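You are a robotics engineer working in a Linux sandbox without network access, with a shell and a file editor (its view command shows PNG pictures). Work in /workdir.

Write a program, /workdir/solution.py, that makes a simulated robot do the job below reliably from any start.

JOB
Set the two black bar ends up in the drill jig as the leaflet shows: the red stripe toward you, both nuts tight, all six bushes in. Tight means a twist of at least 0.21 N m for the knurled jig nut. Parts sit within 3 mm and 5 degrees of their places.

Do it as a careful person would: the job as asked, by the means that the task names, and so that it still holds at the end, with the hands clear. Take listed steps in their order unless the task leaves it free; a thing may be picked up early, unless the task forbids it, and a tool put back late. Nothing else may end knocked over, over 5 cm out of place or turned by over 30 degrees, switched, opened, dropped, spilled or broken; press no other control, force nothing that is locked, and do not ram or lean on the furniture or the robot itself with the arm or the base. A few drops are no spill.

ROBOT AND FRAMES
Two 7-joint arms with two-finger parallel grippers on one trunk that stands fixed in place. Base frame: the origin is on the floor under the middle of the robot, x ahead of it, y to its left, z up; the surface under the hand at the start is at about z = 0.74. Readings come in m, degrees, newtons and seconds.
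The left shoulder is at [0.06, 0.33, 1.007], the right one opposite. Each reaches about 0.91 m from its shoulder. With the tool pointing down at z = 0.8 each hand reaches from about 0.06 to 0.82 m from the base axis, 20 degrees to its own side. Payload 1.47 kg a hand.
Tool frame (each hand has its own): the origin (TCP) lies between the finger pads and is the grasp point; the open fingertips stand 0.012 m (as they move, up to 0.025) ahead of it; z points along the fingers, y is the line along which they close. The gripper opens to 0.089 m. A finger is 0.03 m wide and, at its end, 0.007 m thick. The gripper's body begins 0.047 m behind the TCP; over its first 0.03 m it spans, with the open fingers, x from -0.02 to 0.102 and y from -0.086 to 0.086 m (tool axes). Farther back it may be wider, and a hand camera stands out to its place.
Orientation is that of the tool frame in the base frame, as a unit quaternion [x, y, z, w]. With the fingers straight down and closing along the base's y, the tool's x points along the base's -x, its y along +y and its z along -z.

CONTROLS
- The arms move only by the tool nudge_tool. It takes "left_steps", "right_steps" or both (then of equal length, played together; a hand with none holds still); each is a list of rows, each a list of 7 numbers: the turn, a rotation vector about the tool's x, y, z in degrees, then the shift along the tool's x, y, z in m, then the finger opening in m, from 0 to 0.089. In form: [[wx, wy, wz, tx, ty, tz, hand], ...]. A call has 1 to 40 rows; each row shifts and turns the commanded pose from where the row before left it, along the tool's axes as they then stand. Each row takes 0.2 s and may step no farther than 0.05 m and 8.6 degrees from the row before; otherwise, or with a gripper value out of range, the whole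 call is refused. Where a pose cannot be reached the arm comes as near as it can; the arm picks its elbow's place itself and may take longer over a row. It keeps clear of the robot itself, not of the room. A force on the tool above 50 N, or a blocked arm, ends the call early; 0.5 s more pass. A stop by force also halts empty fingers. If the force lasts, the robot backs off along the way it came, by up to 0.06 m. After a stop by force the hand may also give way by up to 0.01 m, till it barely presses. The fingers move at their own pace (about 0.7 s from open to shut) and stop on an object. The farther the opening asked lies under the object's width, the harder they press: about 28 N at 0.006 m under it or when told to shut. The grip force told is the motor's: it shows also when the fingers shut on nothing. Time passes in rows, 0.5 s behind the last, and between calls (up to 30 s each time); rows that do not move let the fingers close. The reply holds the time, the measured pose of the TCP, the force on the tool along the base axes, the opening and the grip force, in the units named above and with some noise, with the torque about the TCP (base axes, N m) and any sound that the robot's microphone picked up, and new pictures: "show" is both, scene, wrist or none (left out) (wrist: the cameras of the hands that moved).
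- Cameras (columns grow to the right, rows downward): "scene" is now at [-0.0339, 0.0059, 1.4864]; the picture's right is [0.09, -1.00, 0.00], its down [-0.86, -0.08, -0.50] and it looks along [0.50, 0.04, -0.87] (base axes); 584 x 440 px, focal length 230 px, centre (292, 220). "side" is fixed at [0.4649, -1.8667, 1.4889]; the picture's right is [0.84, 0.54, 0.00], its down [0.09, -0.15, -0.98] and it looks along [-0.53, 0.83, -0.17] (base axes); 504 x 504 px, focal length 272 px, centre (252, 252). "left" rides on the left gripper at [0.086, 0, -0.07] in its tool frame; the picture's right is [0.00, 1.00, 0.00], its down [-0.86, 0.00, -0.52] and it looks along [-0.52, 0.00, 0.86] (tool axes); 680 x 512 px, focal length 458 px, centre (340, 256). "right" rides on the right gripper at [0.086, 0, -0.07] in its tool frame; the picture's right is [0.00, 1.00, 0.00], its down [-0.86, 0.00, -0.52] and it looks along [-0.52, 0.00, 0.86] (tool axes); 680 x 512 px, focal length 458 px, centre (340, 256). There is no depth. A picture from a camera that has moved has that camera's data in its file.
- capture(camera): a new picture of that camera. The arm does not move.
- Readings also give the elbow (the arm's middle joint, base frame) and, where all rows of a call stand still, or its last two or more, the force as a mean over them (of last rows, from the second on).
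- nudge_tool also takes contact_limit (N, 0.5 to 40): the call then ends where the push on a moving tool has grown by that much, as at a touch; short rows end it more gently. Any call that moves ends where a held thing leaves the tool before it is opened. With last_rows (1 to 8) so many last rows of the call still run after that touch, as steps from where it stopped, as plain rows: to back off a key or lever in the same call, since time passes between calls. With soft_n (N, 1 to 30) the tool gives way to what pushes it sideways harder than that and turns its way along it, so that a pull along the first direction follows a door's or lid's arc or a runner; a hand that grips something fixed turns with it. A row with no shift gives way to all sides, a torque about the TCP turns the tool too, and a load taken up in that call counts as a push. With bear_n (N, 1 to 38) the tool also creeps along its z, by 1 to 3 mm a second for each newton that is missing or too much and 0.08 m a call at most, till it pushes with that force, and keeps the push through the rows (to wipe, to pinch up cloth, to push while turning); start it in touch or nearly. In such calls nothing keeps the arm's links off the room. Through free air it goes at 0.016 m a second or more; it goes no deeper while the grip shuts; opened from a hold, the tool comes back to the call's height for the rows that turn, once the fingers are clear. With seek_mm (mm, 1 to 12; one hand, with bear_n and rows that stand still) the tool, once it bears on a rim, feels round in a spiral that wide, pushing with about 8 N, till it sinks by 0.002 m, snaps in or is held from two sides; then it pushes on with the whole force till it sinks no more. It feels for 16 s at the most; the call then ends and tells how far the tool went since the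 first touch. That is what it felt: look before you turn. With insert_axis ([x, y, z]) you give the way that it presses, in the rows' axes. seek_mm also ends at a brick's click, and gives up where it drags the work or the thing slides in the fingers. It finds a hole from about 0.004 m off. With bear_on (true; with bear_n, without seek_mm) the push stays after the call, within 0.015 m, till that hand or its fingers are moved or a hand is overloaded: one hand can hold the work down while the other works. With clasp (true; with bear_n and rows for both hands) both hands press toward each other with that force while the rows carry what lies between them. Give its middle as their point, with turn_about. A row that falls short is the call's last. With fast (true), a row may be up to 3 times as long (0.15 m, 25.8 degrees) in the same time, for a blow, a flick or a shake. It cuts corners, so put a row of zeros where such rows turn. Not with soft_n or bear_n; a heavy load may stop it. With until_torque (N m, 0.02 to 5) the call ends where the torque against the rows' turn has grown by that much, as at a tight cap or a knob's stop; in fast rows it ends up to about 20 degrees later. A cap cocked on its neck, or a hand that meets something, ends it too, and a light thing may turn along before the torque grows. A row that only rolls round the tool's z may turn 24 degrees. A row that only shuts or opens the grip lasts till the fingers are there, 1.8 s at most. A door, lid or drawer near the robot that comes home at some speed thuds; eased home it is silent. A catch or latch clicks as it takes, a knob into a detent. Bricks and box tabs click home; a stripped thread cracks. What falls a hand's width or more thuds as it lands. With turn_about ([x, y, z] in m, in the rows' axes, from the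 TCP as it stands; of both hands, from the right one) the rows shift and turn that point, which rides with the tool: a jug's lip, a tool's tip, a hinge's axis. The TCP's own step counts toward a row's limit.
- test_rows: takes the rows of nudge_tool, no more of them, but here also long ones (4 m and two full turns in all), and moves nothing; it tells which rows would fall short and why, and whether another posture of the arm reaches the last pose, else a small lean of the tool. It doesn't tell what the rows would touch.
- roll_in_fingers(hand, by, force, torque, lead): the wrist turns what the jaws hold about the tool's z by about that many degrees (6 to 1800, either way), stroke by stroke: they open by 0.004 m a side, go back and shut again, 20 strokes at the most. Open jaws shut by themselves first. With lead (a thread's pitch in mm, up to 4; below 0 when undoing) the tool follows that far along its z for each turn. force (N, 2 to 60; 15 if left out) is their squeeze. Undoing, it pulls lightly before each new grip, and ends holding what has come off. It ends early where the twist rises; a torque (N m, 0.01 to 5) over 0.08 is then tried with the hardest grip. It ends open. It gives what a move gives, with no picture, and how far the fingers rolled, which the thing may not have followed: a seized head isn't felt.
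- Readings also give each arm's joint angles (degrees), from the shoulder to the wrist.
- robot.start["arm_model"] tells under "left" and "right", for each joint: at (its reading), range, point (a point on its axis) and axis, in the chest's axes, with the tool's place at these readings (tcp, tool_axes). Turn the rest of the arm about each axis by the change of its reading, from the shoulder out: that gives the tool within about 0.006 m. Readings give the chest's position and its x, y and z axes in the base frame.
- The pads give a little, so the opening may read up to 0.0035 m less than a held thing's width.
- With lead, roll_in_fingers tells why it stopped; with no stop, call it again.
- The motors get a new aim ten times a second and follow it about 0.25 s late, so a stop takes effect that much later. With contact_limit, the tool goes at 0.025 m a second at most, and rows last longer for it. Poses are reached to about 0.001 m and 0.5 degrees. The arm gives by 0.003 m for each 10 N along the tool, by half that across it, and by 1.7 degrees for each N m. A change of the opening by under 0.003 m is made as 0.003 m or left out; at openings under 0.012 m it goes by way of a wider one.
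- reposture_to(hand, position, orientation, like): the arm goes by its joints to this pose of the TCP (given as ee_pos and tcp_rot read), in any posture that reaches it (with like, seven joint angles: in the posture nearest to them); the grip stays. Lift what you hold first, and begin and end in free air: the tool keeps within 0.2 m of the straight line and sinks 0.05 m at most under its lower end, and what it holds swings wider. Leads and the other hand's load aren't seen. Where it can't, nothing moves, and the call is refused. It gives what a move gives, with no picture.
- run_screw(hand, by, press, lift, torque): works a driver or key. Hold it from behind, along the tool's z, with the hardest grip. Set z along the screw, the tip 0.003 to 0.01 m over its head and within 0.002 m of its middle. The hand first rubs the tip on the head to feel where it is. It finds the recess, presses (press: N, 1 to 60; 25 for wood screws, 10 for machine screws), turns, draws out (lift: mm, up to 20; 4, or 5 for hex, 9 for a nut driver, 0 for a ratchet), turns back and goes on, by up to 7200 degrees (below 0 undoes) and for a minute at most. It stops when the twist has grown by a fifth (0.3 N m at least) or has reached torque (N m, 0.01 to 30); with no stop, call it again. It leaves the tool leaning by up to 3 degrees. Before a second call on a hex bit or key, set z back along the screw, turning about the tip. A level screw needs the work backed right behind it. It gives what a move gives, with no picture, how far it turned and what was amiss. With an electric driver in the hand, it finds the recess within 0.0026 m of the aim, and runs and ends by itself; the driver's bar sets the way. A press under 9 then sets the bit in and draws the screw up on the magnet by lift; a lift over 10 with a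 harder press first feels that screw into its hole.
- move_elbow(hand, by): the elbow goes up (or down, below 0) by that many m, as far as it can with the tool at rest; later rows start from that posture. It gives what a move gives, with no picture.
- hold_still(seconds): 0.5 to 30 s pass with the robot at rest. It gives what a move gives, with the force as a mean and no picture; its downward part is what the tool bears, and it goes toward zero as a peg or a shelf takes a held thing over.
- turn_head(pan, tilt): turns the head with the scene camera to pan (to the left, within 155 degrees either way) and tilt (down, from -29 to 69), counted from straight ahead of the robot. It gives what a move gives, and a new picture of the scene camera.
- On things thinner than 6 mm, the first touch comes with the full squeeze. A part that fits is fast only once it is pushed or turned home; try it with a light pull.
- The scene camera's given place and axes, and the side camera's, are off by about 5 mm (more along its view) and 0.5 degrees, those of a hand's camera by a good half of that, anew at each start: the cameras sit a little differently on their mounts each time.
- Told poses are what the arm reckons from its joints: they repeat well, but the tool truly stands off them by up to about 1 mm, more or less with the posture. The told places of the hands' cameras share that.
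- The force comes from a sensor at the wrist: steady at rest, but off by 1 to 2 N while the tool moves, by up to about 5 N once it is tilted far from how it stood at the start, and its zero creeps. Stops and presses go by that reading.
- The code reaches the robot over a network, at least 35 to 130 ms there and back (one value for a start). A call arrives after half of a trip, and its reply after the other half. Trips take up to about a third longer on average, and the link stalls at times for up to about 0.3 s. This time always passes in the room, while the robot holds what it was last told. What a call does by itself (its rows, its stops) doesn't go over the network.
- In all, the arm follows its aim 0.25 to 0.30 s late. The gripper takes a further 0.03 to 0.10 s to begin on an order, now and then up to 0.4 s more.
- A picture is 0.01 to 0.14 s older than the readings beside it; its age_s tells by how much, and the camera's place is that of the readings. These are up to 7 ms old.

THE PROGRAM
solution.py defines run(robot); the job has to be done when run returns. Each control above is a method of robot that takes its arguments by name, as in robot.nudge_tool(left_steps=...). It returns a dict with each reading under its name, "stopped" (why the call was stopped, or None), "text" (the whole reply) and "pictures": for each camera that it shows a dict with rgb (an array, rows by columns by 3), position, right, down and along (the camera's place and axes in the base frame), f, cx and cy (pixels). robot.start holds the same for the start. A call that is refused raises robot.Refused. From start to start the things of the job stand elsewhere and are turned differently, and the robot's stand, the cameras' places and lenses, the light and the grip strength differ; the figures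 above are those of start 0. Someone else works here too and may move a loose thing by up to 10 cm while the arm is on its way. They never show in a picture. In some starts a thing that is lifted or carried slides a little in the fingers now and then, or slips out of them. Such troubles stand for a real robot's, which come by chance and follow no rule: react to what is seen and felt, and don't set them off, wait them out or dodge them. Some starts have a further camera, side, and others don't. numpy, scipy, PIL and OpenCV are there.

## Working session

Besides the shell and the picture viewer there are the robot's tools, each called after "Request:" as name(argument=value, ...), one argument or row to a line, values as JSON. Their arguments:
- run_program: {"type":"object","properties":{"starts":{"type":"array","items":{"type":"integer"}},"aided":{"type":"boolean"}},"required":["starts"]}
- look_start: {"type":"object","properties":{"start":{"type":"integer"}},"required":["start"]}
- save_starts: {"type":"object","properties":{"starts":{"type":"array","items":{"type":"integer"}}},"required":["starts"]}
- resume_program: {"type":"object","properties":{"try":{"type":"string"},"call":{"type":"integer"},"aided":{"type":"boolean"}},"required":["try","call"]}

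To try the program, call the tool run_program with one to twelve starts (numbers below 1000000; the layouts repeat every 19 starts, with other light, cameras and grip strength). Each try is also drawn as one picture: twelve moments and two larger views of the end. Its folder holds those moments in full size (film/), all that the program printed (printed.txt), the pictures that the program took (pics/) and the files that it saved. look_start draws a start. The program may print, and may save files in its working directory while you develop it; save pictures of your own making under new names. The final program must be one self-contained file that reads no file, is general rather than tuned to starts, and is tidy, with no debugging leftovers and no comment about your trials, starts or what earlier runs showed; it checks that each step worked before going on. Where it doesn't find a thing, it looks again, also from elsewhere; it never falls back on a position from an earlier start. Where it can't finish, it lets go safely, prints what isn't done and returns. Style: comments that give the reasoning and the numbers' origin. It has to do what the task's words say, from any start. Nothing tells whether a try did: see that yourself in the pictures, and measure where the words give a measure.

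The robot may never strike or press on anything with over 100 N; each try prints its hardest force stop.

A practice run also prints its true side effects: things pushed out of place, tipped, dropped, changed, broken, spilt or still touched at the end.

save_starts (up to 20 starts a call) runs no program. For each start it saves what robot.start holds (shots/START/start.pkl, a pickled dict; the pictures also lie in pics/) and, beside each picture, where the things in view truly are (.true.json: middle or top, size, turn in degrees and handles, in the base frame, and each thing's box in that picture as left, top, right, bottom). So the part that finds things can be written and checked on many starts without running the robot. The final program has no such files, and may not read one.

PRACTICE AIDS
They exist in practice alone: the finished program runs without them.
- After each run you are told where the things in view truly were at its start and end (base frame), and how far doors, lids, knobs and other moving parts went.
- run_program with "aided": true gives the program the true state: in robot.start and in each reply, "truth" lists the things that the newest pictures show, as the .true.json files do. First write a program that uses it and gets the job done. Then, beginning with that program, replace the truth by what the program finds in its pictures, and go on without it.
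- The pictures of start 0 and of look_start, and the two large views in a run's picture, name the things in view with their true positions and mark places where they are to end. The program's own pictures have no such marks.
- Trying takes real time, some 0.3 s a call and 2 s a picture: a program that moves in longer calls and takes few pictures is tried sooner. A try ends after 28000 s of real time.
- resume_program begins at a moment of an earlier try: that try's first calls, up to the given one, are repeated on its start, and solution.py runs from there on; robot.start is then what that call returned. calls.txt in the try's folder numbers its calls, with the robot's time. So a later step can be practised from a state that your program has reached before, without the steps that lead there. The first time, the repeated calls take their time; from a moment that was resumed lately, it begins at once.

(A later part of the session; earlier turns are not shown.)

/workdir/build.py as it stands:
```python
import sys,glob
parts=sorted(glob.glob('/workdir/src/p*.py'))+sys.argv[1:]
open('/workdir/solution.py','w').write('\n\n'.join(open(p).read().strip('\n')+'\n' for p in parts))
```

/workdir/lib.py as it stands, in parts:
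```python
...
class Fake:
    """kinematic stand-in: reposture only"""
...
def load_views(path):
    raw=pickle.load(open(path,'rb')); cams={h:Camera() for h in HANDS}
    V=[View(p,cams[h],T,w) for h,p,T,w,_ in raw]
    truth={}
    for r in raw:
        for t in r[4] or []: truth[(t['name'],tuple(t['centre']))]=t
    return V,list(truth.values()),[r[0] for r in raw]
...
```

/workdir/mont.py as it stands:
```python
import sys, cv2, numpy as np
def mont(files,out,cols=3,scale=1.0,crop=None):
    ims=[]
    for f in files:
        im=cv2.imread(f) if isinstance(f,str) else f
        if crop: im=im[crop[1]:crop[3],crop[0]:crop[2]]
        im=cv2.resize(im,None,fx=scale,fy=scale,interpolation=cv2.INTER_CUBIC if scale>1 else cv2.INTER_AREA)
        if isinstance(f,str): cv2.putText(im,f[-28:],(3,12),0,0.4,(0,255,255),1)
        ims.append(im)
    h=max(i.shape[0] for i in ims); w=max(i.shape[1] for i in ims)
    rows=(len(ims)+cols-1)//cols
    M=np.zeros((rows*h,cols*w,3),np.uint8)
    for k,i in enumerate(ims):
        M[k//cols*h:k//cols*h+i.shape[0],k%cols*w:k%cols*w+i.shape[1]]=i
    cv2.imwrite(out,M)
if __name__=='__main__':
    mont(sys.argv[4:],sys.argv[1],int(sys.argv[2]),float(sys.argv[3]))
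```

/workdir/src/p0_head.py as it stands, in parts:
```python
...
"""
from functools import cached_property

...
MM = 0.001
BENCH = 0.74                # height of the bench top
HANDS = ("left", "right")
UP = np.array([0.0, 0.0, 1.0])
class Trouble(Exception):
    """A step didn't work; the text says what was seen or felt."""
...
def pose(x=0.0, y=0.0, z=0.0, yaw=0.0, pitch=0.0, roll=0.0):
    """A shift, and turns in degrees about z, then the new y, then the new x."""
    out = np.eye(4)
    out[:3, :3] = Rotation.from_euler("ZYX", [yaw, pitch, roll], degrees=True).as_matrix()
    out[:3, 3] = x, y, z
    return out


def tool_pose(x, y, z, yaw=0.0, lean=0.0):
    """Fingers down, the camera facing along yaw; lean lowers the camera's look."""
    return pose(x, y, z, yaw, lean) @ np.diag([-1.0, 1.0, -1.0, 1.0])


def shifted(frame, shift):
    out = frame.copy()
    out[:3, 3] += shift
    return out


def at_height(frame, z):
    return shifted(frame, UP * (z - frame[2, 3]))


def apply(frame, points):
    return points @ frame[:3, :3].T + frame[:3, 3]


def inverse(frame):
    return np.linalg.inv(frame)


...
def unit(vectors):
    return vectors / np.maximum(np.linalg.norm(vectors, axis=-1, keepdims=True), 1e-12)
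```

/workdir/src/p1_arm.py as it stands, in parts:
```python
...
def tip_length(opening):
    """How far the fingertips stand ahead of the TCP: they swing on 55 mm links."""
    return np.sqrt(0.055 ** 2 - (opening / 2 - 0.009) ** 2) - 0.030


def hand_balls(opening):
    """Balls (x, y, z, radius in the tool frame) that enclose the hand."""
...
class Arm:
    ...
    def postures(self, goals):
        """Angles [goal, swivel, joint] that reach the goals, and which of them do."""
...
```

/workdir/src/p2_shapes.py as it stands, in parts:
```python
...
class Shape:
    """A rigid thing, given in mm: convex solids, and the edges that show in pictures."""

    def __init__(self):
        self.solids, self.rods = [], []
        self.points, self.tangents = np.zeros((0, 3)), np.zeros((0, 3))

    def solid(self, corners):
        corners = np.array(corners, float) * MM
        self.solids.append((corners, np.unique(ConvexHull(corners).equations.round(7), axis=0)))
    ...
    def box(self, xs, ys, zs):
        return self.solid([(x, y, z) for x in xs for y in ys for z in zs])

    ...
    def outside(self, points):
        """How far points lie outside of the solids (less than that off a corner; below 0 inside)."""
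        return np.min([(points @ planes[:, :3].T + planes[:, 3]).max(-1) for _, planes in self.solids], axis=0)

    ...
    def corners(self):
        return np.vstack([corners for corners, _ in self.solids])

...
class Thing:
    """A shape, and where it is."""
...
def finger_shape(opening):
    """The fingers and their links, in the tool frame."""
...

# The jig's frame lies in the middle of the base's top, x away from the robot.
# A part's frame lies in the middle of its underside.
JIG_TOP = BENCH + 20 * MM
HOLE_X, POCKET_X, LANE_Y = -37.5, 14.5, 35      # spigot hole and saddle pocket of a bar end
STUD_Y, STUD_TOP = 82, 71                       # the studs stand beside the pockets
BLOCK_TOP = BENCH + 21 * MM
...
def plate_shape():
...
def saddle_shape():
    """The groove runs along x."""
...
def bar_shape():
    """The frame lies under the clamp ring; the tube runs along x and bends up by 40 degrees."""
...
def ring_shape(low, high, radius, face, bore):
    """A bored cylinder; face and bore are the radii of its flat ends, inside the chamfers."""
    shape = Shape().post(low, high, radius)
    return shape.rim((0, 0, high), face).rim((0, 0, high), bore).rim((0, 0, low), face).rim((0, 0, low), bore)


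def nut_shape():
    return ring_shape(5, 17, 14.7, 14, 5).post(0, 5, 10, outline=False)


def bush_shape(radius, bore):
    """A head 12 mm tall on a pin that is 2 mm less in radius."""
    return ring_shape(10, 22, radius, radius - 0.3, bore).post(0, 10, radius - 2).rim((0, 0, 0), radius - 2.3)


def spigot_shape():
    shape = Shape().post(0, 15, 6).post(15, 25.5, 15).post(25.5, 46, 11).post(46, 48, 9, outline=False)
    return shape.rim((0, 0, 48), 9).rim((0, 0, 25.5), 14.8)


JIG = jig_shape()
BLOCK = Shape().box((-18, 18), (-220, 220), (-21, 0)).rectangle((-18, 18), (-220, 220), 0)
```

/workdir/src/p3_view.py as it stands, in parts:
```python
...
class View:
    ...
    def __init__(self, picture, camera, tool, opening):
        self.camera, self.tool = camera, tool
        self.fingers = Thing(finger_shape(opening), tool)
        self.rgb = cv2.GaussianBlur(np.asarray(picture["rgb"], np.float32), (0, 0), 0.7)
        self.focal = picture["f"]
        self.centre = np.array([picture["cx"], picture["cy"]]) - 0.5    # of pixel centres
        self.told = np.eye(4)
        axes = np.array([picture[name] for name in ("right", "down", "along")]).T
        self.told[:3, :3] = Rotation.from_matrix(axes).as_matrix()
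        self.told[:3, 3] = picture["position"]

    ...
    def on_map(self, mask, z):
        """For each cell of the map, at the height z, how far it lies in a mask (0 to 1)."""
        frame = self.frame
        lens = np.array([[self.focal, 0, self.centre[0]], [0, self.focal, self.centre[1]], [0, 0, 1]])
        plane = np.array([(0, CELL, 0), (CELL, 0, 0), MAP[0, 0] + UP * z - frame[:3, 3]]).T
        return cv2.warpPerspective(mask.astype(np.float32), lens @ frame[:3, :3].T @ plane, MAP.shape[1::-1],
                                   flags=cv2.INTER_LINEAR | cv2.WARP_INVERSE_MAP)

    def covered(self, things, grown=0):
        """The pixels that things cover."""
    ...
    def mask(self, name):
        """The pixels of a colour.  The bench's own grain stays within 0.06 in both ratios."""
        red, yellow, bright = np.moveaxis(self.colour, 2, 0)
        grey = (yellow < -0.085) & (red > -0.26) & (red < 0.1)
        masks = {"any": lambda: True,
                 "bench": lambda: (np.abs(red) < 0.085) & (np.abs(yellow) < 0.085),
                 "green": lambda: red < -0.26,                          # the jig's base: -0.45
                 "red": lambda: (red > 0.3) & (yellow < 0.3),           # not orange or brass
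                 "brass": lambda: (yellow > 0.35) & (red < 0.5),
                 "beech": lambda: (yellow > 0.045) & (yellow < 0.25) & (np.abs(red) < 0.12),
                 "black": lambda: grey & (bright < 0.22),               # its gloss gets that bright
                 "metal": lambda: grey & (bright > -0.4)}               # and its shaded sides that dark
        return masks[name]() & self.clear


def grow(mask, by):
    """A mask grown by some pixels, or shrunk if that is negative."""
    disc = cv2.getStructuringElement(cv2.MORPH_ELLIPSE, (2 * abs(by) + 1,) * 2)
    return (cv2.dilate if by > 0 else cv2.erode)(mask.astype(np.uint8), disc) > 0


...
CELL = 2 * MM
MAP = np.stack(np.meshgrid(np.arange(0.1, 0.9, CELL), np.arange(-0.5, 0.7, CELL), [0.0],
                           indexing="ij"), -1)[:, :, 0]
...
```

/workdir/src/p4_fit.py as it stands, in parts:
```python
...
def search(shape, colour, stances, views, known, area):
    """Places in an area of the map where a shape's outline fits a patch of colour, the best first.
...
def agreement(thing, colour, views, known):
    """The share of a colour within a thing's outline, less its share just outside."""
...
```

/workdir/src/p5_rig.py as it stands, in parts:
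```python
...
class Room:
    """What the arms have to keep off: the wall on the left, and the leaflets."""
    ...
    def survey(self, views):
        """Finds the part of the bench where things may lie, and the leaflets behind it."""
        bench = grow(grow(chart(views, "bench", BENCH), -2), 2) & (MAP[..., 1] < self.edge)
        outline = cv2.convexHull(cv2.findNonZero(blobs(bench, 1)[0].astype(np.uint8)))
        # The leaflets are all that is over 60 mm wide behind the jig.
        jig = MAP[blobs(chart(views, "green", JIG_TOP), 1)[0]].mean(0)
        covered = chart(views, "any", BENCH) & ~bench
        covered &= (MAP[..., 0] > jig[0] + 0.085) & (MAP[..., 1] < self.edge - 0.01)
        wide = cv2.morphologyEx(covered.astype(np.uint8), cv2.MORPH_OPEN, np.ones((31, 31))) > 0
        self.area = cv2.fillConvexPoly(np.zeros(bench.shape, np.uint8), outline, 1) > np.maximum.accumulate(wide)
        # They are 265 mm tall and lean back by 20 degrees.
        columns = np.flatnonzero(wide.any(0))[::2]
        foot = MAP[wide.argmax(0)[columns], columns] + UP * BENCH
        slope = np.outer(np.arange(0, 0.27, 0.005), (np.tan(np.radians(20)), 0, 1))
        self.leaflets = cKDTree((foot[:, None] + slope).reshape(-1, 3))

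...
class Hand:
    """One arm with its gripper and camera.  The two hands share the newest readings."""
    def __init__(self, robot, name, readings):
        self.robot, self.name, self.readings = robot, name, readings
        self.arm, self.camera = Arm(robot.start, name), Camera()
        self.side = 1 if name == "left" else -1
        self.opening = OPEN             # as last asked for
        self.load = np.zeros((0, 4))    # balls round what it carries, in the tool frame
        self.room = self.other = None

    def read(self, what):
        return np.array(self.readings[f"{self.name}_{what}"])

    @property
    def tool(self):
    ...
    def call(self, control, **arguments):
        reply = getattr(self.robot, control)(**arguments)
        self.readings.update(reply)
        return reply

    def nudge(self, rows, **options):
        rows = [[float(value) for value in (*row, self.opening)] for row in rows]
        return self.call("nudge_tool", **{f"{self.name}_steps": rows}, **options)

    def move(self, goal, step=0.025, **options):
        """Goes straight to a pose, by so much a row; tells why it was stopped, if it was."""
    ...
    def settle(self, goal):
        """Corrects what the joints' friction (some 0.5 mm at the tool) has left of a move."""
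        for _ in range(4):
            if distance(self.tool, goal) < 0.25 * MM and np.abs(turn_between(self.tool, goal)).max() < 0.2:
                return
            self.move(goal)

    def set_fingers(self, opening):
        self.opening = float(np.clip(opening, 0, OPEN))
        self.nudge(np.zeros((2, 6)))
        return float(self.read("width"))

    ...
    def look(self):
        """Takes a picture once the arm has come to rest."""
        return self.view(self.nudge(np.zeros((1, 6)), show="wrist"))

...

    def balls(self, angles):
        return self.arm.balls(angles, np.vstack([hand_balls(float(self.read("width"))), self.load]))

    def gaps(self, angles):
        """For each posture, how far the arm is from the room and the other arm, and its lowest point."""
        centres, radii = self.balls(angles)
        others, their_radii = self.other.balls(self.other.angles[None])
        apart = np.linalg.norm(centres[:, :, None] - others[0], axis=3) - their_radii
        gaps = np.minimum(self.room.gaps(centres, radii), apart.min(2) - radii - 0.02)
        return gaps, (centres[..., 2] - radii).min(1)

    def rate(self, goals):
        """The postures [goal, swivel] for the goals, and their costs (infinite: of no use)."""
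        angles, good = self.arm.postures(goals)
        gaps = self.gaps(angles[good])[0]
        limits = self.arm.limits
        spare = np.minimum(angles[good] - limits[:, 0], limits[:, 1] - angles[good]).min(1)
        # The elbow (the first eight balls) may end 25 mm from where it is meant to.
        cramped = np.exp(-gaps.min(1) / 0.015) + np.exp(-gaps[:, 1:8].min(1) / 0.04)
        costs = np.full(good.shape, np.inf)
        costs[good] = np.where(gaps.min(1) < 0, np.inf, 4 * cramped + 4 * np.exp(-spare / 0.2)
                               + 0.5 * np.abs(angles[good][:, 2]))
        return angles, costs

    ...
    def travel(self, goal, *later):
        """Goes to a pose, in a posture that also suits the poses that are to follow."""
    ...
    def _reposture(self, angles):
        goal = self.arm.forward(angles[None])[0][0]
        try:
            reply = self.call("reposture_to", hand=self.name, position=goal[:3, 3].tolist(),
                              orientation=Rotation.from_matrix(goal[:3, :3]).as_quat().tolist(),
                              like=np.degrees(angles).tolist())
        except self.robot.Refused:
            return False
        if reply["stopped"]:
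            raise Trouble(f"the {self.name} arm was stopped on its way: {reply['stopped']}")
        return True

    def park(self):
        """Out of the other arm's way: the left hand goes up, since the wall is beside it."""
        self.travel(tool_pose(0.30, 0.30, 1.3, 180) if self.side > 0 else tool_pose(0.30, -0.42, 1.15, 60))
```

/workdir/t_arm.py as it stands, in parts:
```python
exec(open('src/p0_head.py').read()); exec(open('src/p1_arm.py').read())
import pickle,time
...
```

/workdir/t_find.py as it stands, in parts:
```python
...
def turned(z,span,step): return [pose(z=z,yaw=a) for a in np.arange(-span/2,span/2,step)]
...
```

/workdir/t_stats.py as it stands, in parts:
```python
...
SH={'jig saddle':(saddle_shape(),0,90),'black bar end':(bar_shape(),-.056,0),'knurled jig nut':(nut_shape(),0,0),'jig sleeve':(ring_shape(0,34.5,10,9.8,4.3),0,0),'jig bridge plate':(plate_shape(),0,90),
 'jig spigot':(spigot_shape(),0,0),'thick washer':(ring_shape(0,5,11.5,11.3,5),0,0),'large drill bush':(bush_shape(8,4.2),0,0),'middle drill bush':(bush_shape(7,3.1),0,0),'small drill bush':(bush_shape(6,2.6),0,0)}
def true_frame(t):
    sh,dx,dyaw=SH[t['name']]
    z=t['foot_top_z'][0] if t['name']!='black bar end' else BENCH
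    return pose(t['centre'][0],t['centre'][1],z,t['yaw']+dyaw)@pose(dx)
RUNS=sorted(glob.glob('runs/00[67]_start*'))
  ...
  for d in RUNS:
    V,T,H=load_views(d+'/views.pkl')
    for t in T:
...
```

View /workdir/v/a.png

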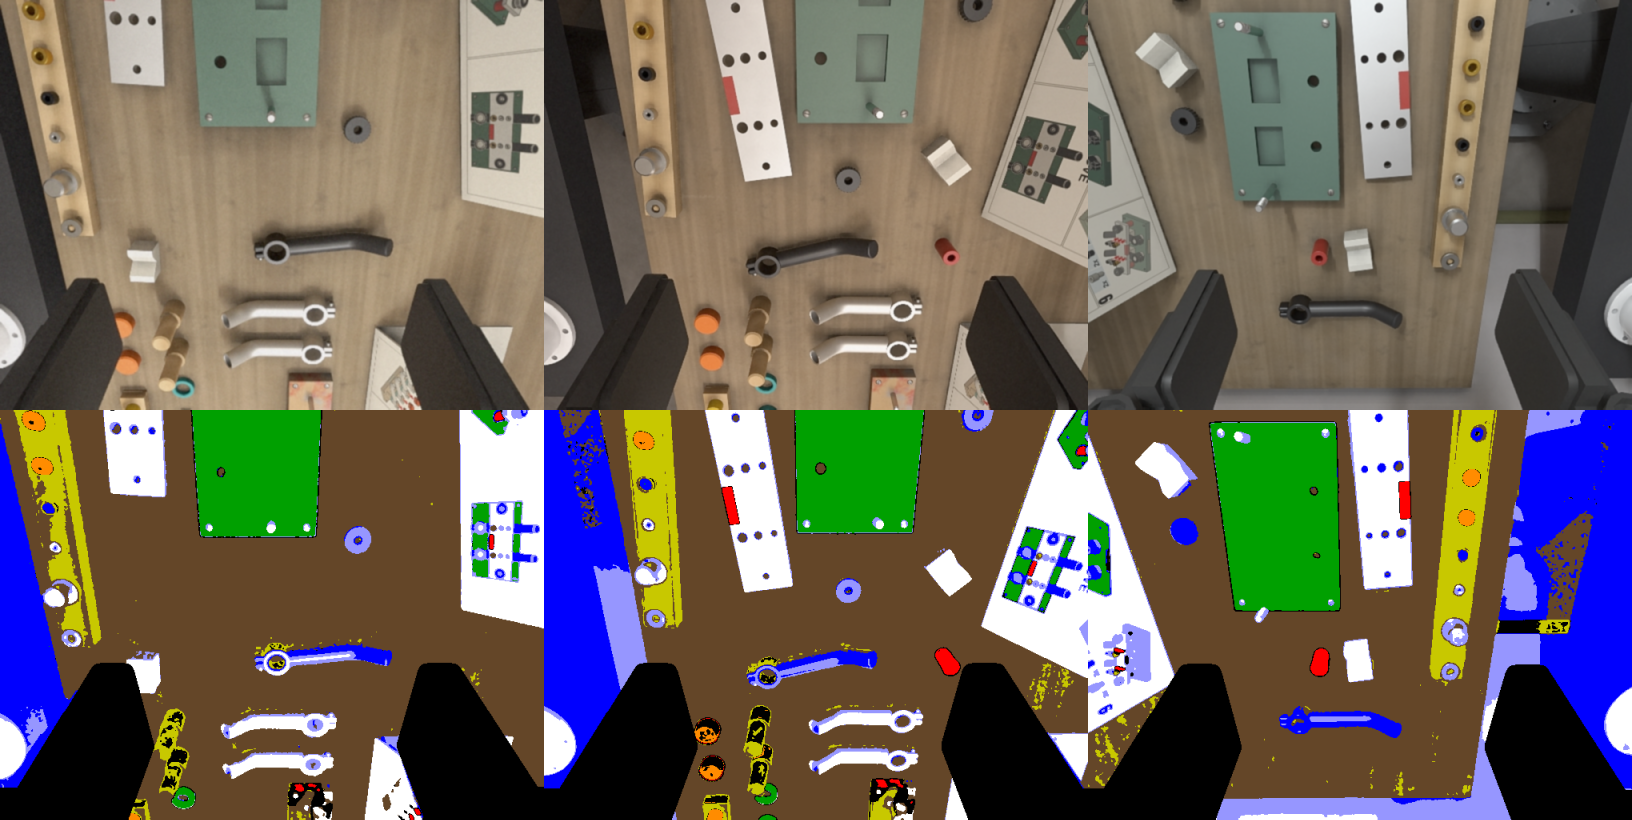

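```bash
cd /workdir && python3 - <<'EOF'
s=open('src/p3_view.py').read()
s=s.replace("(bright < 0.22),               # its gloss","(bright < 0.3),                # its gloss")
open('src/p3_view.py','w').write(s)
s=open('src/p2_shapes.py').read()
s=s.replace('''# The jig's frame lies''','''@cache
def hand_shape(opening):
    """The fingers with the gripper's body and the camera."""
    return (finger_shape(opening).box((-30, 30), (-53, 53), (-130, -47))
            .box((-57, -30), (-30, 30), (-118, -80)).box((30, 105), (-14, 14), (-110, -58)))


# The jig's frame lies''')
s+='''STRIPE = Shape().box((-28, -18), (-20, 20), (11, 12))       # in the plate's frame
'''
open('src/p2_shapes.py','w').write(s)
s=open('src/p0_head.py').read()
s=s.replace("from functools import cached_property","from dataclasses import dataclass\nfrom functools import cache, cached_property")
open('src/p0_head.py','w').write(s)
s=open('src/p5_rig.py').read()
s=s.replace("self.area = cv2.fillConvexPoly(np.zeros(bench.shape, np.uint8), outline, 1) > np.maximum.accumulate(wide)","whole = cv2.fillConvexPoly(np.zeros(bench.shape, np.uint8), outline, 1)\n        self.area = grow(whole > np.maximum.accumulate(wide), -7)")
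open('src/p5_rig.py','w').write(s)
EOF
cat > src/p6_parts.py <<'EOF'
# ----------------------------------------------------------------- the parts

@dataclass
class Grip:
    """A way to hold a part: the width between the pads, and the tool in the part's frame."""
    width: float
    tool: np.ndarray
    cost: float

    @property
    def wide(self):
        """The opening on the way there and back: 3.5 mm to spare on either side."""
        return self.width + 7 * MM


def grips(width, tips, yaws=(0,), x=0, y=0, cost=0):
    """Grips from above, with the fingertips so far over the part's underside (mm)."""
    z = tips * MM + tip_length(width * MM)
    return [Grip(width * MM, tool_pose(x * MM, y * MM, z, yaw), cost) for yaw in yaws]


@dataclass(eq=False)
class Kind:
    name: str
    shape: Shape
    colour: str
    repeats: int        # it is the same after every so many degrees about its z
    grips: list
    depth: float        # mm from where it enters its seat to where it is home
    pitch: float = 0.0  # how it lies on the bench

    @property
    def turns(self):
        return [pose(yaw=yaw) for yaw in range(0, 360, self.repeats)]

    def stances(self, z=BENCH):
        return [pose(z=z, yaw=yaw, pitch=self.pitch) for yaw in range(0, self.repeats, 4 if self.repeats > ROUND else ROUND)]


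ROUND = 15              # a round part is tried from every 15 degrees
SPIGOT = Kind("spigot", spigot_shape(), "metal", ROUND, grips(22, 30), 15)
# In its pocket a saddle can be held only by its ends: beside it stands a stud.
SADDLE = Kind("saddle", saddle_shape(), "metal", 180, grips(30, 11, [90]) + grips(44, 22, cost=5), 6)
# Held by the ring, a bar end is put on the spigot most exactly.
BAR = Kind("bar end", bar_shape(), "black", 360,
           grips(32.6, 6, (0, 180)) + grips(22, 5, (0, 180), x=60, cost=5), 22.5, pitch=1.3)
SLEEVE = Kind("sleeve", ring_shape(0, 34.5, 10, 9.8, 4.3), "red", ROUND, grips(20, 22), STUD_TOP)
PLATE = Kind("bridge plate", plate_shape(), "metal", 360,
             grips(56, 3, (90, -90)) + [grip for y in (40, -40) for grip in grips(56, 3, (90, -90), y=y, cost=5)],
             STUD_TOP - 34.5)
WASHER = Kind("washer", ring_shape(0, 5, 11.5, 11.3, 5), "metal", ROUND, grips(23, -0.5), STUD_TOP - 46.5)
NUT = Kind("nut", nut_shape(), "black", ROUND, grips(29.5, 6), STUD_TOP - 51.5)
SMALL = Kind("small bush", bush_shape(6, 2.6), "metal", ROUND, grips(12, 13), 10)
MIDDLE = Kind("middle bush", bush_shape(7, 3.1), "black", ROUND, grips(14, 13), 10)
LARGE = Kind("large bush", bush_shape(8, 4.2), "brass", ROUND, grips(16, 13), 10)

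# What stands in the parts block: how far from its middle, either way, and how high over its top (mm).
IN_BLOCK = {SPIGOT: (150, -15), WASHER: (205, 9), SMALL: (100, -10), MIDDLE: (60, -10), LARGE: (20, -10)}

# The leaflet's steps: each part's place in the jig's frame (mm), on the left side.
# The bushes go in from the smallest up, so that the fingers pass their neighbours.
STEPS = [(SPIGOT, (HOLE_X, LANE_Y, -15)), (SADDLE, (POCKET_X, LANE_Y, -6)), (BAR, (HOLE_X, LANE_Y, 10.5)),
         (SLEEVE, (POCKET_X, STUD_Y, 0)), (PLATE, (POCKET_X, 0, 34.5)), (WASHER, (POCKET_X, STUD_Y, 46.5)),
         (NUT, (POCKET_X, STUD_Y, 51.5)), (SMALL, (POCKET_X + 18, LANE_Y, 36.5)),
         (MIDDLE, (POCKET_X, LANE_Y, 36.5)), (LARGE, (POCKET_X - 18, LANE_Y, 36.5))]


class Part(Thing):
    def __init__(self, kind, frame):
        super().__init__(kind.shape, frame)
        self.kind = kind
        self.seat = None                # its pose in the jig's frame, once it is there

    def __str__(self):
        return self.kind.name


def find(kind, views, known, area, stances=None):
    """The best match for a kind of part among what isn't known yet, or None.

    The share of edges met times the agreement in colour is 0.4 to 1 for a true
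    part, and 0.25 at most for what only resembles one.
    """
    best = (0.3, None)
    for frame in search(kind.shape, kind.colour, stances or kind.stances(), views, known, area)[:4]:
        part = Part(kind, frame)
        if kind is PLATE:               # only the stripe tells its front from its back
            part.frame = max((frame, frame @ pose(yaw=180)),
                             key=lambda turned: agreement(Thing(STRIPE, turned), "red", views, []))
        score = fit(part, views, (3, 3, 0.5, 0, 0, 4), known) * agreement(part, kind.colour, views, known)
        if score > best[0]:
            best = score, part
    return best[1]


def strays(views, known, area):
    """Points in whatever else stands on the bench (nothing there is over 75 mm tall)."""
    plain = [view.mask("bench") & ~view.mask("beech") for view in views]
    other = [grow(grow(view.clear & ~bench & ~view.covered(known, 4), -3), 3) for view, bench in zip(views, plain)]
    points, standing = [], grow(area, 5)
    for z in BENCH + np.arange(2, 76, 4) * MM:
        standing = standing & np.any([view.on_map(mask, z) > 0.5 for view, mask in zip(views, other)], axis=0)
        standing &= np.all([view.on_map(grow(grow(mask, -4), 4), z) < 0.5 for view, mask in zip(views, plain)], axis=0)
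        points.append(MAP[standing] + UP * z)
    return np.vstack(points)
EOF
cat > src/p7_job.py <<'EOF'
# ------------------------------------------------------------------- the job

CARRY = 0.91            # the TCP's height on the way: the longest part then clears the studs by 20 mm


class Job:
    def __init__(self, robot):
        readings = dict(robot.start)
        self.left, self.right = self.hands = [Hand(robot, name, readings) for name in HANDS]
        self.start_views = [hand.view(robot.start) for hand in self.hands]
        self.room = Room(self.start_views)
        for hand, other in zip(self.hands, self.hands[::-1]):
            hand.room, hand.other = self.room, other
        self.hand = self.left           # the one at work; the other is parked
        self.calibrated = []
        self.jig = self.block = None
        self.parts = []
        self.strays = np.zeros((0, 3))

    @property
    def known(self):
        return [thing for thing in (self.jig, self.block, *self.parts) if thing]

    # Finding things

    def overview(self):
        """Four pictures from 0.4 m up, two looking left and two right, show the whole work."""
        views = []
        for y, yaw in ((self.room.wall - 0.2, 90), (0.08, 90), (-0.05, -90), (0.2, -90)):
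            self.left.travel(tool_pose(0.47, y, 1.08, yaw, lean=10))
            views.append(self.left.look())
        return views

    def begin(self):
        self.right.park()
        views = self.overview()
        self.room.survey(views + self.start_views)
        stances = [pose(z=JIG_TOP, yaw=yaw) for yaw in range(-20, 21, 2)]
        self.jig = Thing(JIG, search(JIG, "green", stances, views, [], self.room.area)[0])
        self.calibrate(self.left)
        self.take_stock(views)

    def calibrate(self, hand):
        """Learns how a camera sits on its hand, from four pictures of the jig with only the wrist turned."""
        away = self.jig.frame[:2, 3] - hand.arm.shoulder[:2]
        spot = hand.arm.shoulder[:2] + unit(away) * min(np.linalg.norm(away), 0.64)
        views = []
        for turn in (45, 135, 225, 315):    # at 0 the wrist would be at its stop
            hand.travel(tool_pose(*spot, 0.94, np.degrees(np.arctan2(away[1], away[0])) + turn))
            views.append(hand.look())
        if fit(self.jig, views, (10, 10, 0, 0, 0, 2), self.known, reach=14, calibrate=True) < 0.5:
            raise Trouble(f"the {hand.name} camera doesn't show the jig as it should be")
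        self.calibrated.append(hand)

    def take_stock(self, views):
        area = self.room.area
        stances = [pose(z=BLOCK_TOP, yaw=yaw) for yaw in range(-20, 21)]
        self.block = Thing(BLOCK, search(BLOCK, "beech", stances, views, self.known, area)[0])
        fit(self.block, views, (3, 15, 0.5, 0, 0, 2), self.known, reach=16)
        for kind, (y, z) in IN_BLOCK.items():
            self.parts += [Part(kind, self.block.frame @ pose(0, side * y * MM, z * MM)) for side in (1, -1)]
        for kind in (PLATE, BAR, BAR, SLEEVE, SLEEVE, SADDLE, SADDLE, NUT, NUT):
            part = find(kind, views, self.known, area)
            if part:
                self.parts.append(part)
        self.strays = strays(views, self.known, area)

    # Choosing how to take hold

    def obstacles(self, part, around):
        """Points on everything but a part, as far round a place as the hand reaches."""
        points = np.vstack([self.strays] + [thing.skin for thing in self.known if thing is not part])
        return points[np.linalg.norm(points[:, :2] - around[:2, 3], axis=1) < 0.18]

    def best_turn(self, hand, part, frame, grip):
        """Of the like poses of a part at a place, the one in which a grip suits a hand best; and the cost."""
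        frames = [frame @ turn for turn in part.kind.turns]
        tools = [turned @ grip.tool for turned in frames]
        points, shape = self.obstacles(part, frame), hand_shape(grip.wide)
        gaps = np.array([shape.outside(apply(inverse(tool), points)).min(initial=1) for tool in tools])
        if gaps.max() < 0.5 * MM:
            return np.inf, None
        angles, costs = hand.rate(tools + [at_height(tool, CARRY) for tool in tools], grip.wide)
        costs = costs.reshape(2, len(tools), -1).max(0) + 0.1 * np.abs(angles[:len(tools), :, 6] - hand.angles[6])
        costs = np.where(gaps < 0.5 * MM, np.inf, costs.min(1) + 6 * np.exp(-gaps / (3 * MM)))
        return costs.min(), frames[costs.argmin()]

    def plan(self, part, target):
        """The hand and grip that suit both where a part is and where it is to go, or None."""
        best = (np.inf, None)
        for hand in (self.hand, self.hand.other):
            for grip in part.kind.grips:
                cost = grip.cost + 3 * (hand is not self.hand) + (hand is self.right)
                if cost < best[0]:
                    taking, frame = self.best_turn(hand, part, part.frame, grip)
                    cost += taking
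                if cost < best[0]:
                    cost += self.best_turn(hand, part, target, grip)[0]
                if cost < best[0]:
                    best = cost, (hand, grip, frame)
        return best[1]

    def change_to(self, hand):
        if hand is not self.hand:
            self.hand.park()
            self.hand = hand
        if hand not in self.calibrated:
            self.calibrate(hand)

    # Taking and setting

    def take(self, part, target):
        choice = self.plan(part, target)
        if choice is None:
            raise Trouble(f"no hand can take the {part}")
        hand, grip, part.frame = choice
        self.change_to(hand)
        tool = part.frame @ grip.tool
        hand.set_fingers(grip.wide)
        hand.travel(at_height(tool, CARRY), tool)
        views = [hand.look()]
        if fit(part, views, (4, 4, 0.5, 0, 0, 4 * (part.kind.repeats > ROUND)), self.known, reach=12) < 0.45:
            raise Trouble(f"the {part} isn't where it was")
        # Stop with the fingertips 8 mm over it, and look again.
        over = part.shape.corners[:, 2].max() + 8 * MM + tip_length(grip.wide) - grip.tool[2, 3]
        hand.move(shifted(part.frame @ grip.tool, UP * over))
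        views.append(hand.look())
        if fit(part, views, (1, 1, 0.7, 0, 0, 1 * (part.kind.repeats > ROUND)), self.known) < 0.45:
            raise Trouble(f"the {part} isn't where it was")
        tool = part.frame @ grip.tool
        hand.settle(shifted(tool, UP * over))
        if hand.move(tool, step=3 * MM, contact_limit=6):
            raise Trouble(f"the fingers met something beside the {part}")
        width = hand.set_fingers(grip.width - 7 * MM)
        if not -4.5 * MM < width - grip.width < 1.5 * MM:
            raise Trouble(f"the fingers shut to {width / MM:.1f} mm on the {part}")
        # The pads have brought it into their middle.
        held = inverse(hand.tool) @ part.frame
        offset = held @ grip.tool
        held = shifted(held, (0, -offset[1, 3], 0))
        hand.move(shifted(hand.tool, UP * 15 * MM), step=4 * MM)
        hand.move(at_height(hand.tool, CARRY))
        return grip, held

    def set(self, part, grip, held, seat):
        hand, kind = self.hand, part.kind
        frame = self.best_turn(hand, part, self.jig.frame @ seat, grip)[1]
        seat = inverse(self.jig.frame) @ frame

        def tool(over):
            return shifted(self.jig.frame @ seat @ inverse(held), UP * over * MM)

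        hand.load = np.column_stack([apply(held, part.shape.corners), np.zeros(len(part.shape.corners))])
        hand.travel(at_height(tool(0), CARRY), tool(0))
        hand.load = np.zeros((0, 4))
        hand.move(tool(kind.depth + 10))
        view = hand.look()
        part.frame = hand.tool @ held
        if fit(part, [view], (0.7, 0.3, 0.7, 0.5, 2, 0.7), self.known, pivot=hand.tool, reach=8) < 0.4:
            raise Trouble(f"the {part} isn't in the fingers as it was")
        held = inverse(hand.tool) @ part.frame
        fit(self.jig, [view], (1, 1, 0.7, 0, 0, 0.3), self.known, reach=6)
        self.follow_jig()
        hand.move(tool(kind.depth + 3), step=3 * MM)
        hand.settle(tool(kind.depth + 3))
        stopped = hand.move(tool(kind.depth - 4), step=MM, contact_limit=5)
        if kind is NUT:
            self.tighten(part)
        else:
            if not stopped and kind.depth > 8:
                stopped = hand.move(tool(3), step=3 * MM, contact_limit=6)
            if not stopped:
                stopped = hand.move(tool(-3), step=MM, contact_limit=5)
            short = hand.tool[2, 3] - tool(0)[2, 3]
            note("short", round(short / MM, 2), "aside", ((hand.tool - tool(0))[:2, 3] / MM).round(2))
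            if short > 2 * MM:
                hand.nudge(np.zeros((2, 6)), bear_n=10, seek_mm=3)
                note("short", round((hand.tool[2, 3] - tool(0)[2, 3]) / MM, 2), "aside", ((hand.tool - tool(0))[:2, 3] / MM).round(2))
        hand.set_fingers(grip.wide)
        part.seat = seat
        self.follow_jig()
        hand.move(shifted(hand.tool, UP * 20 * MM), step=5 * MM)
        hand.move(at_height(hand.tool, CARRY))
        view = hand.look()
        check = Part(kind, part.frame)
        fit(check, [view], (2, 2, 1, 1, 1, 2), [thing for thing in self.known if thing is not part])

    def tighten(self, nut):
        for _ in range(8):
            reply = self.hand.call("roll_in_fingers", hand=self.hand.name, by=1800, force=20, torque=0.3, lead=1.25)
            if "twist" in reply["text"]:
                break

    def follow_jig(self):
        for part in self.parts:
            if part.seat is not None:
                part.frame = self.jig.frame @ part.seat

    def work(self):
        self.begin()
        for kind, (x, y, z) in STEPS:
            # Of two parts, the one that lies farther left goes to the left side.
            parts = sorted((part for part in self.parts if part.kind is kind), key=lambda part: -part.frame[1, 3])
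            for part, side in zip(parts, (1, -1)):
                seat = pose(x * MM, side * y * MM, z * MM)
                self.set(part, *self.take(part, self.jig.frame @ seat), seat)


def run(robot):
    Job(robot).work()
EOF
python3 - <<'EOF'
s=open('/workdir/src/p5_rig.py').read()
s=s.replace('''    def balls(self, angles):
        return self.arm.balls(angles, np.vstack([hand_balls(float(self.read("width"))), self.load]))

    def gaps(self, angles):''','''    def balls(self, angles, opening=None):
        return self.arm.balls(angles, np.vstack([hand_balls(opening or self.read("width")), self.load]))

    def gaps(self, angles, opening=None):''').replace("centres, radii = self.balls(angles)\n","centres, radii = self.balls(angles, opening)\n")
s=s.replace("def rate(self, goals):","def rate(self, goals, opening=None):").replace("gaps = self.gaps(angles[good])[0]","gaps = self.gaps(angles[good], opening)[0]")
s=s.replace('''        others, their_radii = self.other.balls(self.other.angles[None])
''','''        others, their_radii = self.other.balls(self.other.angles[None] if self.at_work else self.other.parked)
''')
s=s.replace('''        self.room = self.other = None
''','''        self.room = self.other = None
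        self.at_work = True             # if not, plans count on the other arm's making way
        # Out of the other arm's way: the left hand goes up, since the wall is beside it.
        self.berth = tool_pose(0.30, 0.30, 1.3, 180) if name == "left" else tool_pose(0.30, -0.42, 1.15, 60)
        self.parked = self.arm.postures([self.berth])[0][:, 0]
''')
s=s[:s.index("    def park(self)")]+'''    def park(self):
        self.travel(self.berth)
        self.at_work, self.other.at_work = False, True
'''
open('/workdir/src/p5_rig.py','w').write(s)
EOF
cat > d_log.py <<'EOF'
# ---- development logging (not part of the final program)
import pickle as _pickle, sys as _sys, time as _time
_log=open('log.txt','w'); _views=[]; _fits=[]; _n=[0]
np.set_printoptions(precision=2,suppress=True,linewidth=200)
def note(*a): print(*a,file=_log,flush=True)
def _six(T): return np.r_[T[:3,3]*1e3,Rotation.from_matrix(T[:3,:3]).as_rotvec(degrees=True)]
_call=Hand.call
def _lcall(self,control,**k):
    _n[0]+=1
    try: r=_call(self,control,**k)
    except self.robot.Refused as e: _n[0]-=1; note('   REFUSED',control,e); raise
    rows=k.get(self.name+'_steps'); opts={a:b for a,b in k.items() if not a.endswith('_steps') and a not in('position','orientation','like','hand')}
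    T=self.tool; extra=r['text'].split('time:')[0].strip().replace('\n',' ')
    note('   c%d %s %s%s %s t%.0f'%(_n[0],self.name[0],control[:5],len(rows) if rows else '',opts or '',r['time']),(T[:3,3]*1e3).round(1),'F',self.read('force'),'w%.1f'%(self.read('width')*1e3),'q3 %.0f gap %.0f'%(np.degrees(self.angles[2]),self.gaps(self.angles[None])[0].min()*1e3),'STOP '+str(r['stopped']) if r['stopped'] else '',extra if control!='reposture_to' else '', r.get('sound') or '')
    if control=='roll_in_fingers' or 'seek_mm' in k: note('      ',{a:b for a,b in r.items() if a not in('pictures','truth','text') and not a.startswith(('left_','right_','chest'))})
    return r
Hand.call=_lcall
_view=Hand.view
def _lview(self,reply):
    v=_view(self,reply); v.n=len(_views); _views.append((self.name,reply['pictures'][self.name],self.tool,float(self.read('width')),reply.get('truth'))); return v
Hand.view=_lview
_fit=fit
def _name(t): return t.kind.name if hasattr(t,'kind') else 'jig' if t.shape is JIG else 'block' if t.shape is BLOCK else '?'
def fit(thing,views,slack,others=(),pivot=None,**k):
    F=thing.frame; q=_fit(thing,views,slack,others,pivot,**k); P=F if pivot is None else pivot
    who=_sys._getframe(1).f_code.co_name
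    _fits.append(dict(who=who,name=_name(thing),views=[v.n for v in views],before=F,after=thing.frame,pivot=pivot,slack=slack,mount=views[0].camera.mount,others=[(_name(o),o.frame) for o in others if o is not thing],share=q,k=k))
    if who!='find': note('  f%d %s %s v%s share %.2f moved'%(len(_fits)-1,who,_name(thing),[v.n for v in views],q),_six(inverse(P)@thing.frame@inverse(F)@P))
    return q
def _wrap(cls,name):
    f=getattr(cls,name)
    def g(self,*a,**k):
        note('== %s'%name,*[str(x)+str((x.frame[:3,3]*1e3).round(1)) for x in a if isinstance(x,Part)]); return f(self,*a,**k)
    setattr(cls,name,g)
for _m in ('take','set'): _wrap(Job,_m)
_run=run
def run(robot):
    try: _run(robot)
    finally: _pickle.dump(_views,open('views.pkl','wb')); _pickle.dump(_fits,open('fits.pkl','wb'))
EOF
python3 build.py d_log.py && cat > t2.py <<'EOF'
from t_stats import *
def note(*a): pass
for d in RUNS:
    i=int(d.split('start')[1]); V,T,H=load_views(d+'/views.pkl'); t0=time.time()
    robot=Fake(i); job=Job(robot); job.right.park(); job.room.survey(V[:6])
    job.jig=Thing(JIG,search(JIG,'green',[pose(z=JIG_TOP,yaw=a) for a in range(-20,21,2)],V[2:6],[],job.room.area)[0])
    fit(job.jig,V[6:10],(10,10,0,0,0,2),reach=14,calibrate=True); job.take_stock(V[2:6]); job.left.travel(tool_pose(.45,.1,.94,180))
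    err=[min(np.linalg.norm((true_frame(t)-p.frame)[:2,3]) for t in T if t['name'] in SH)*1e3 for p in job.parts]
    line='%d n%d maxerr %.1f strays %d: '%(i,len(job.parts),max(err),len(job.strays))
    for kind,(x,y,z) in STEPS:
        for part,side in zip(sorted((p for p in job.parts if p.kind is kind),key=lambda p:-p.frame[1,3]),(1,-1)):
            seat=job.jig.frame@pose(x*MM,side*y*MM,z*MM); c=job.plan(part,seat)
            line+=' '+kind.name[:3]+(':NONE' if c is None else ':'+c[0].name[0]+str([g is c[1] for g in kind.grips].index(True)))
            part.frame=seat
    print(line.replace(':l0','').replace(':l1',''),'%.0fs'%(time.time()-t0))
EOF
python3 t2.py
```

```text
0 n19 maxerr 1.9 strays 64975:  spi spi sad sad bar bar sle:r0 sle bri:NONE was:NONE was:NONE nut nut sma sma mid mid lar lar 21s
7 n19 maxerr 1.2 strays 74721:  spi:r0 spi sad:NONE sad bar bar sle sle bri:l4 was:NONE was:NONE nut nut sma:r0 sma mid mid lar lar 26s
10 n19 maxerr 2.2 strays 100479:  spi spi sad sad bar bar sle sle bri was:NONE was:NONE nut nut sma sma mid mid lar lar 28s
11 n19 maxerr 2.1 strays 56375:  spi spi sad sad:NONE bar bar:r0 sle sle bri was:NONE was:NONE nut nut sma sma mid mid lar lar 24s
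13 n19 maxerr 1.8 strays 97385:  spi spi sad sad bar bar sle sle:r0 bri:NONE was:NONE was:NONE nut:NONE nut sma sma mid mid lar lar 30s
15 n19 maxerr 1.4 strays 44397:  spi spi sad sad bar bar sle sle bri:NONE was:NONE was:NONE nut:NONE nut:r0 sma sma mid mid lar lar 24s
17 n19 maxerr 0.7 strays 71448:  spi spi sad sad:NONE bar bar sle sle bri was:NONE was:NONE nut nut sma sma mid mid lar lar 24s
2 n19 maxerr 2.8 strays 64148:  spi spi sad sad bar bar sle sle bri was:NONE was:NONE nut nut sma sma mid mid lar lar 20s
4 n19 maxerr 1.7 strays 90391:  spi:r0 spi sad sad bar bar sle sle bri was:NONE was:NONE nut nut sma sma mid mid lar lar 26s
6 n19 maxerr 1.4 strays 50919:  spi spi sad sad bar bar sle sle bri:NONE was:NONE was:NONE nut:NONE nut:r0 sma sma mid mid lar lar 25s
8 n19 maxerr 1.8 strays 61604:  spi spi sad sad bar bar sle sle bri:l3 was:NONE was:NONE nut nut sma sma mid mid lar lar 23s
9 n19 maxerr 1.0 strays 114909:  spi spi sad sad bar bar sle sle bri:l4 was:NONE was:NONE nut nut sma sma mid mid lar lar 28s
```

```bash
cd /workdir && cat >> lib.py <<'EOF'
def note(*a): pass
def job_for(d):
    i=int(d.split('start')[1].split('_')[0])%19; V,T,H=load_views(d+'/views.pkl')
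    job=Job(Fake(i)); job.right.park(); job.room=job.left.room=job.right.room=Room(V[:2]); job.room.survey(V[:6])
    job.jig=Thing(JIG,search(JIG,'green',[pose(z=JIG_TOP,yaw=a) for a in range(-20,21,2)],V[2:6],[],job.room.area)[0])
    fit(job.jig,V[6:10],(10,10,0,0,0,2),reach=14,calibrate=True); job.take_stock(V[2:6]); job.left.travel(tool_pose(.45,.1,.94,180))
    return job,V,T
def map_im(job,z=1):
    im=np.zeros(job.room.area.shape+(3,),np.uint8); im[job.room.area]=(60,100,150)
    def put(P,c):
        ij=((P-MAP[0,0])[:,:2]/CELL).round().astype(int); k=(ij>=0).all(1)&(ij<im.shape[:2]).all(1); im[ij[k,0],ij[k,1]]=c if np.ndim(c)<2 else c[k]
    for th in job.known: put(th.skin,255)
    put(job.room.leaflets.data,(0,160,0))
    h=(job.strays[:,2]-BENCH)/.075; put(job.strays,np.c_[255*(1-h),0*h,255*h].astype(np.uint8))
    return cv2.resize(im[::-1,::-1].copy(),None,fx=z,fy=z,interpolation=cv2.INTER_NEAREST)
EOF
python3 -c "
from lib import *
mont([map_im(job_for(d)[0]) for d in ('runs/006_start0','runs/006_start7','runs/007_start13','runs/007_start15')],'v/a.png',2,1.2)"
```

```text
(no output)
```

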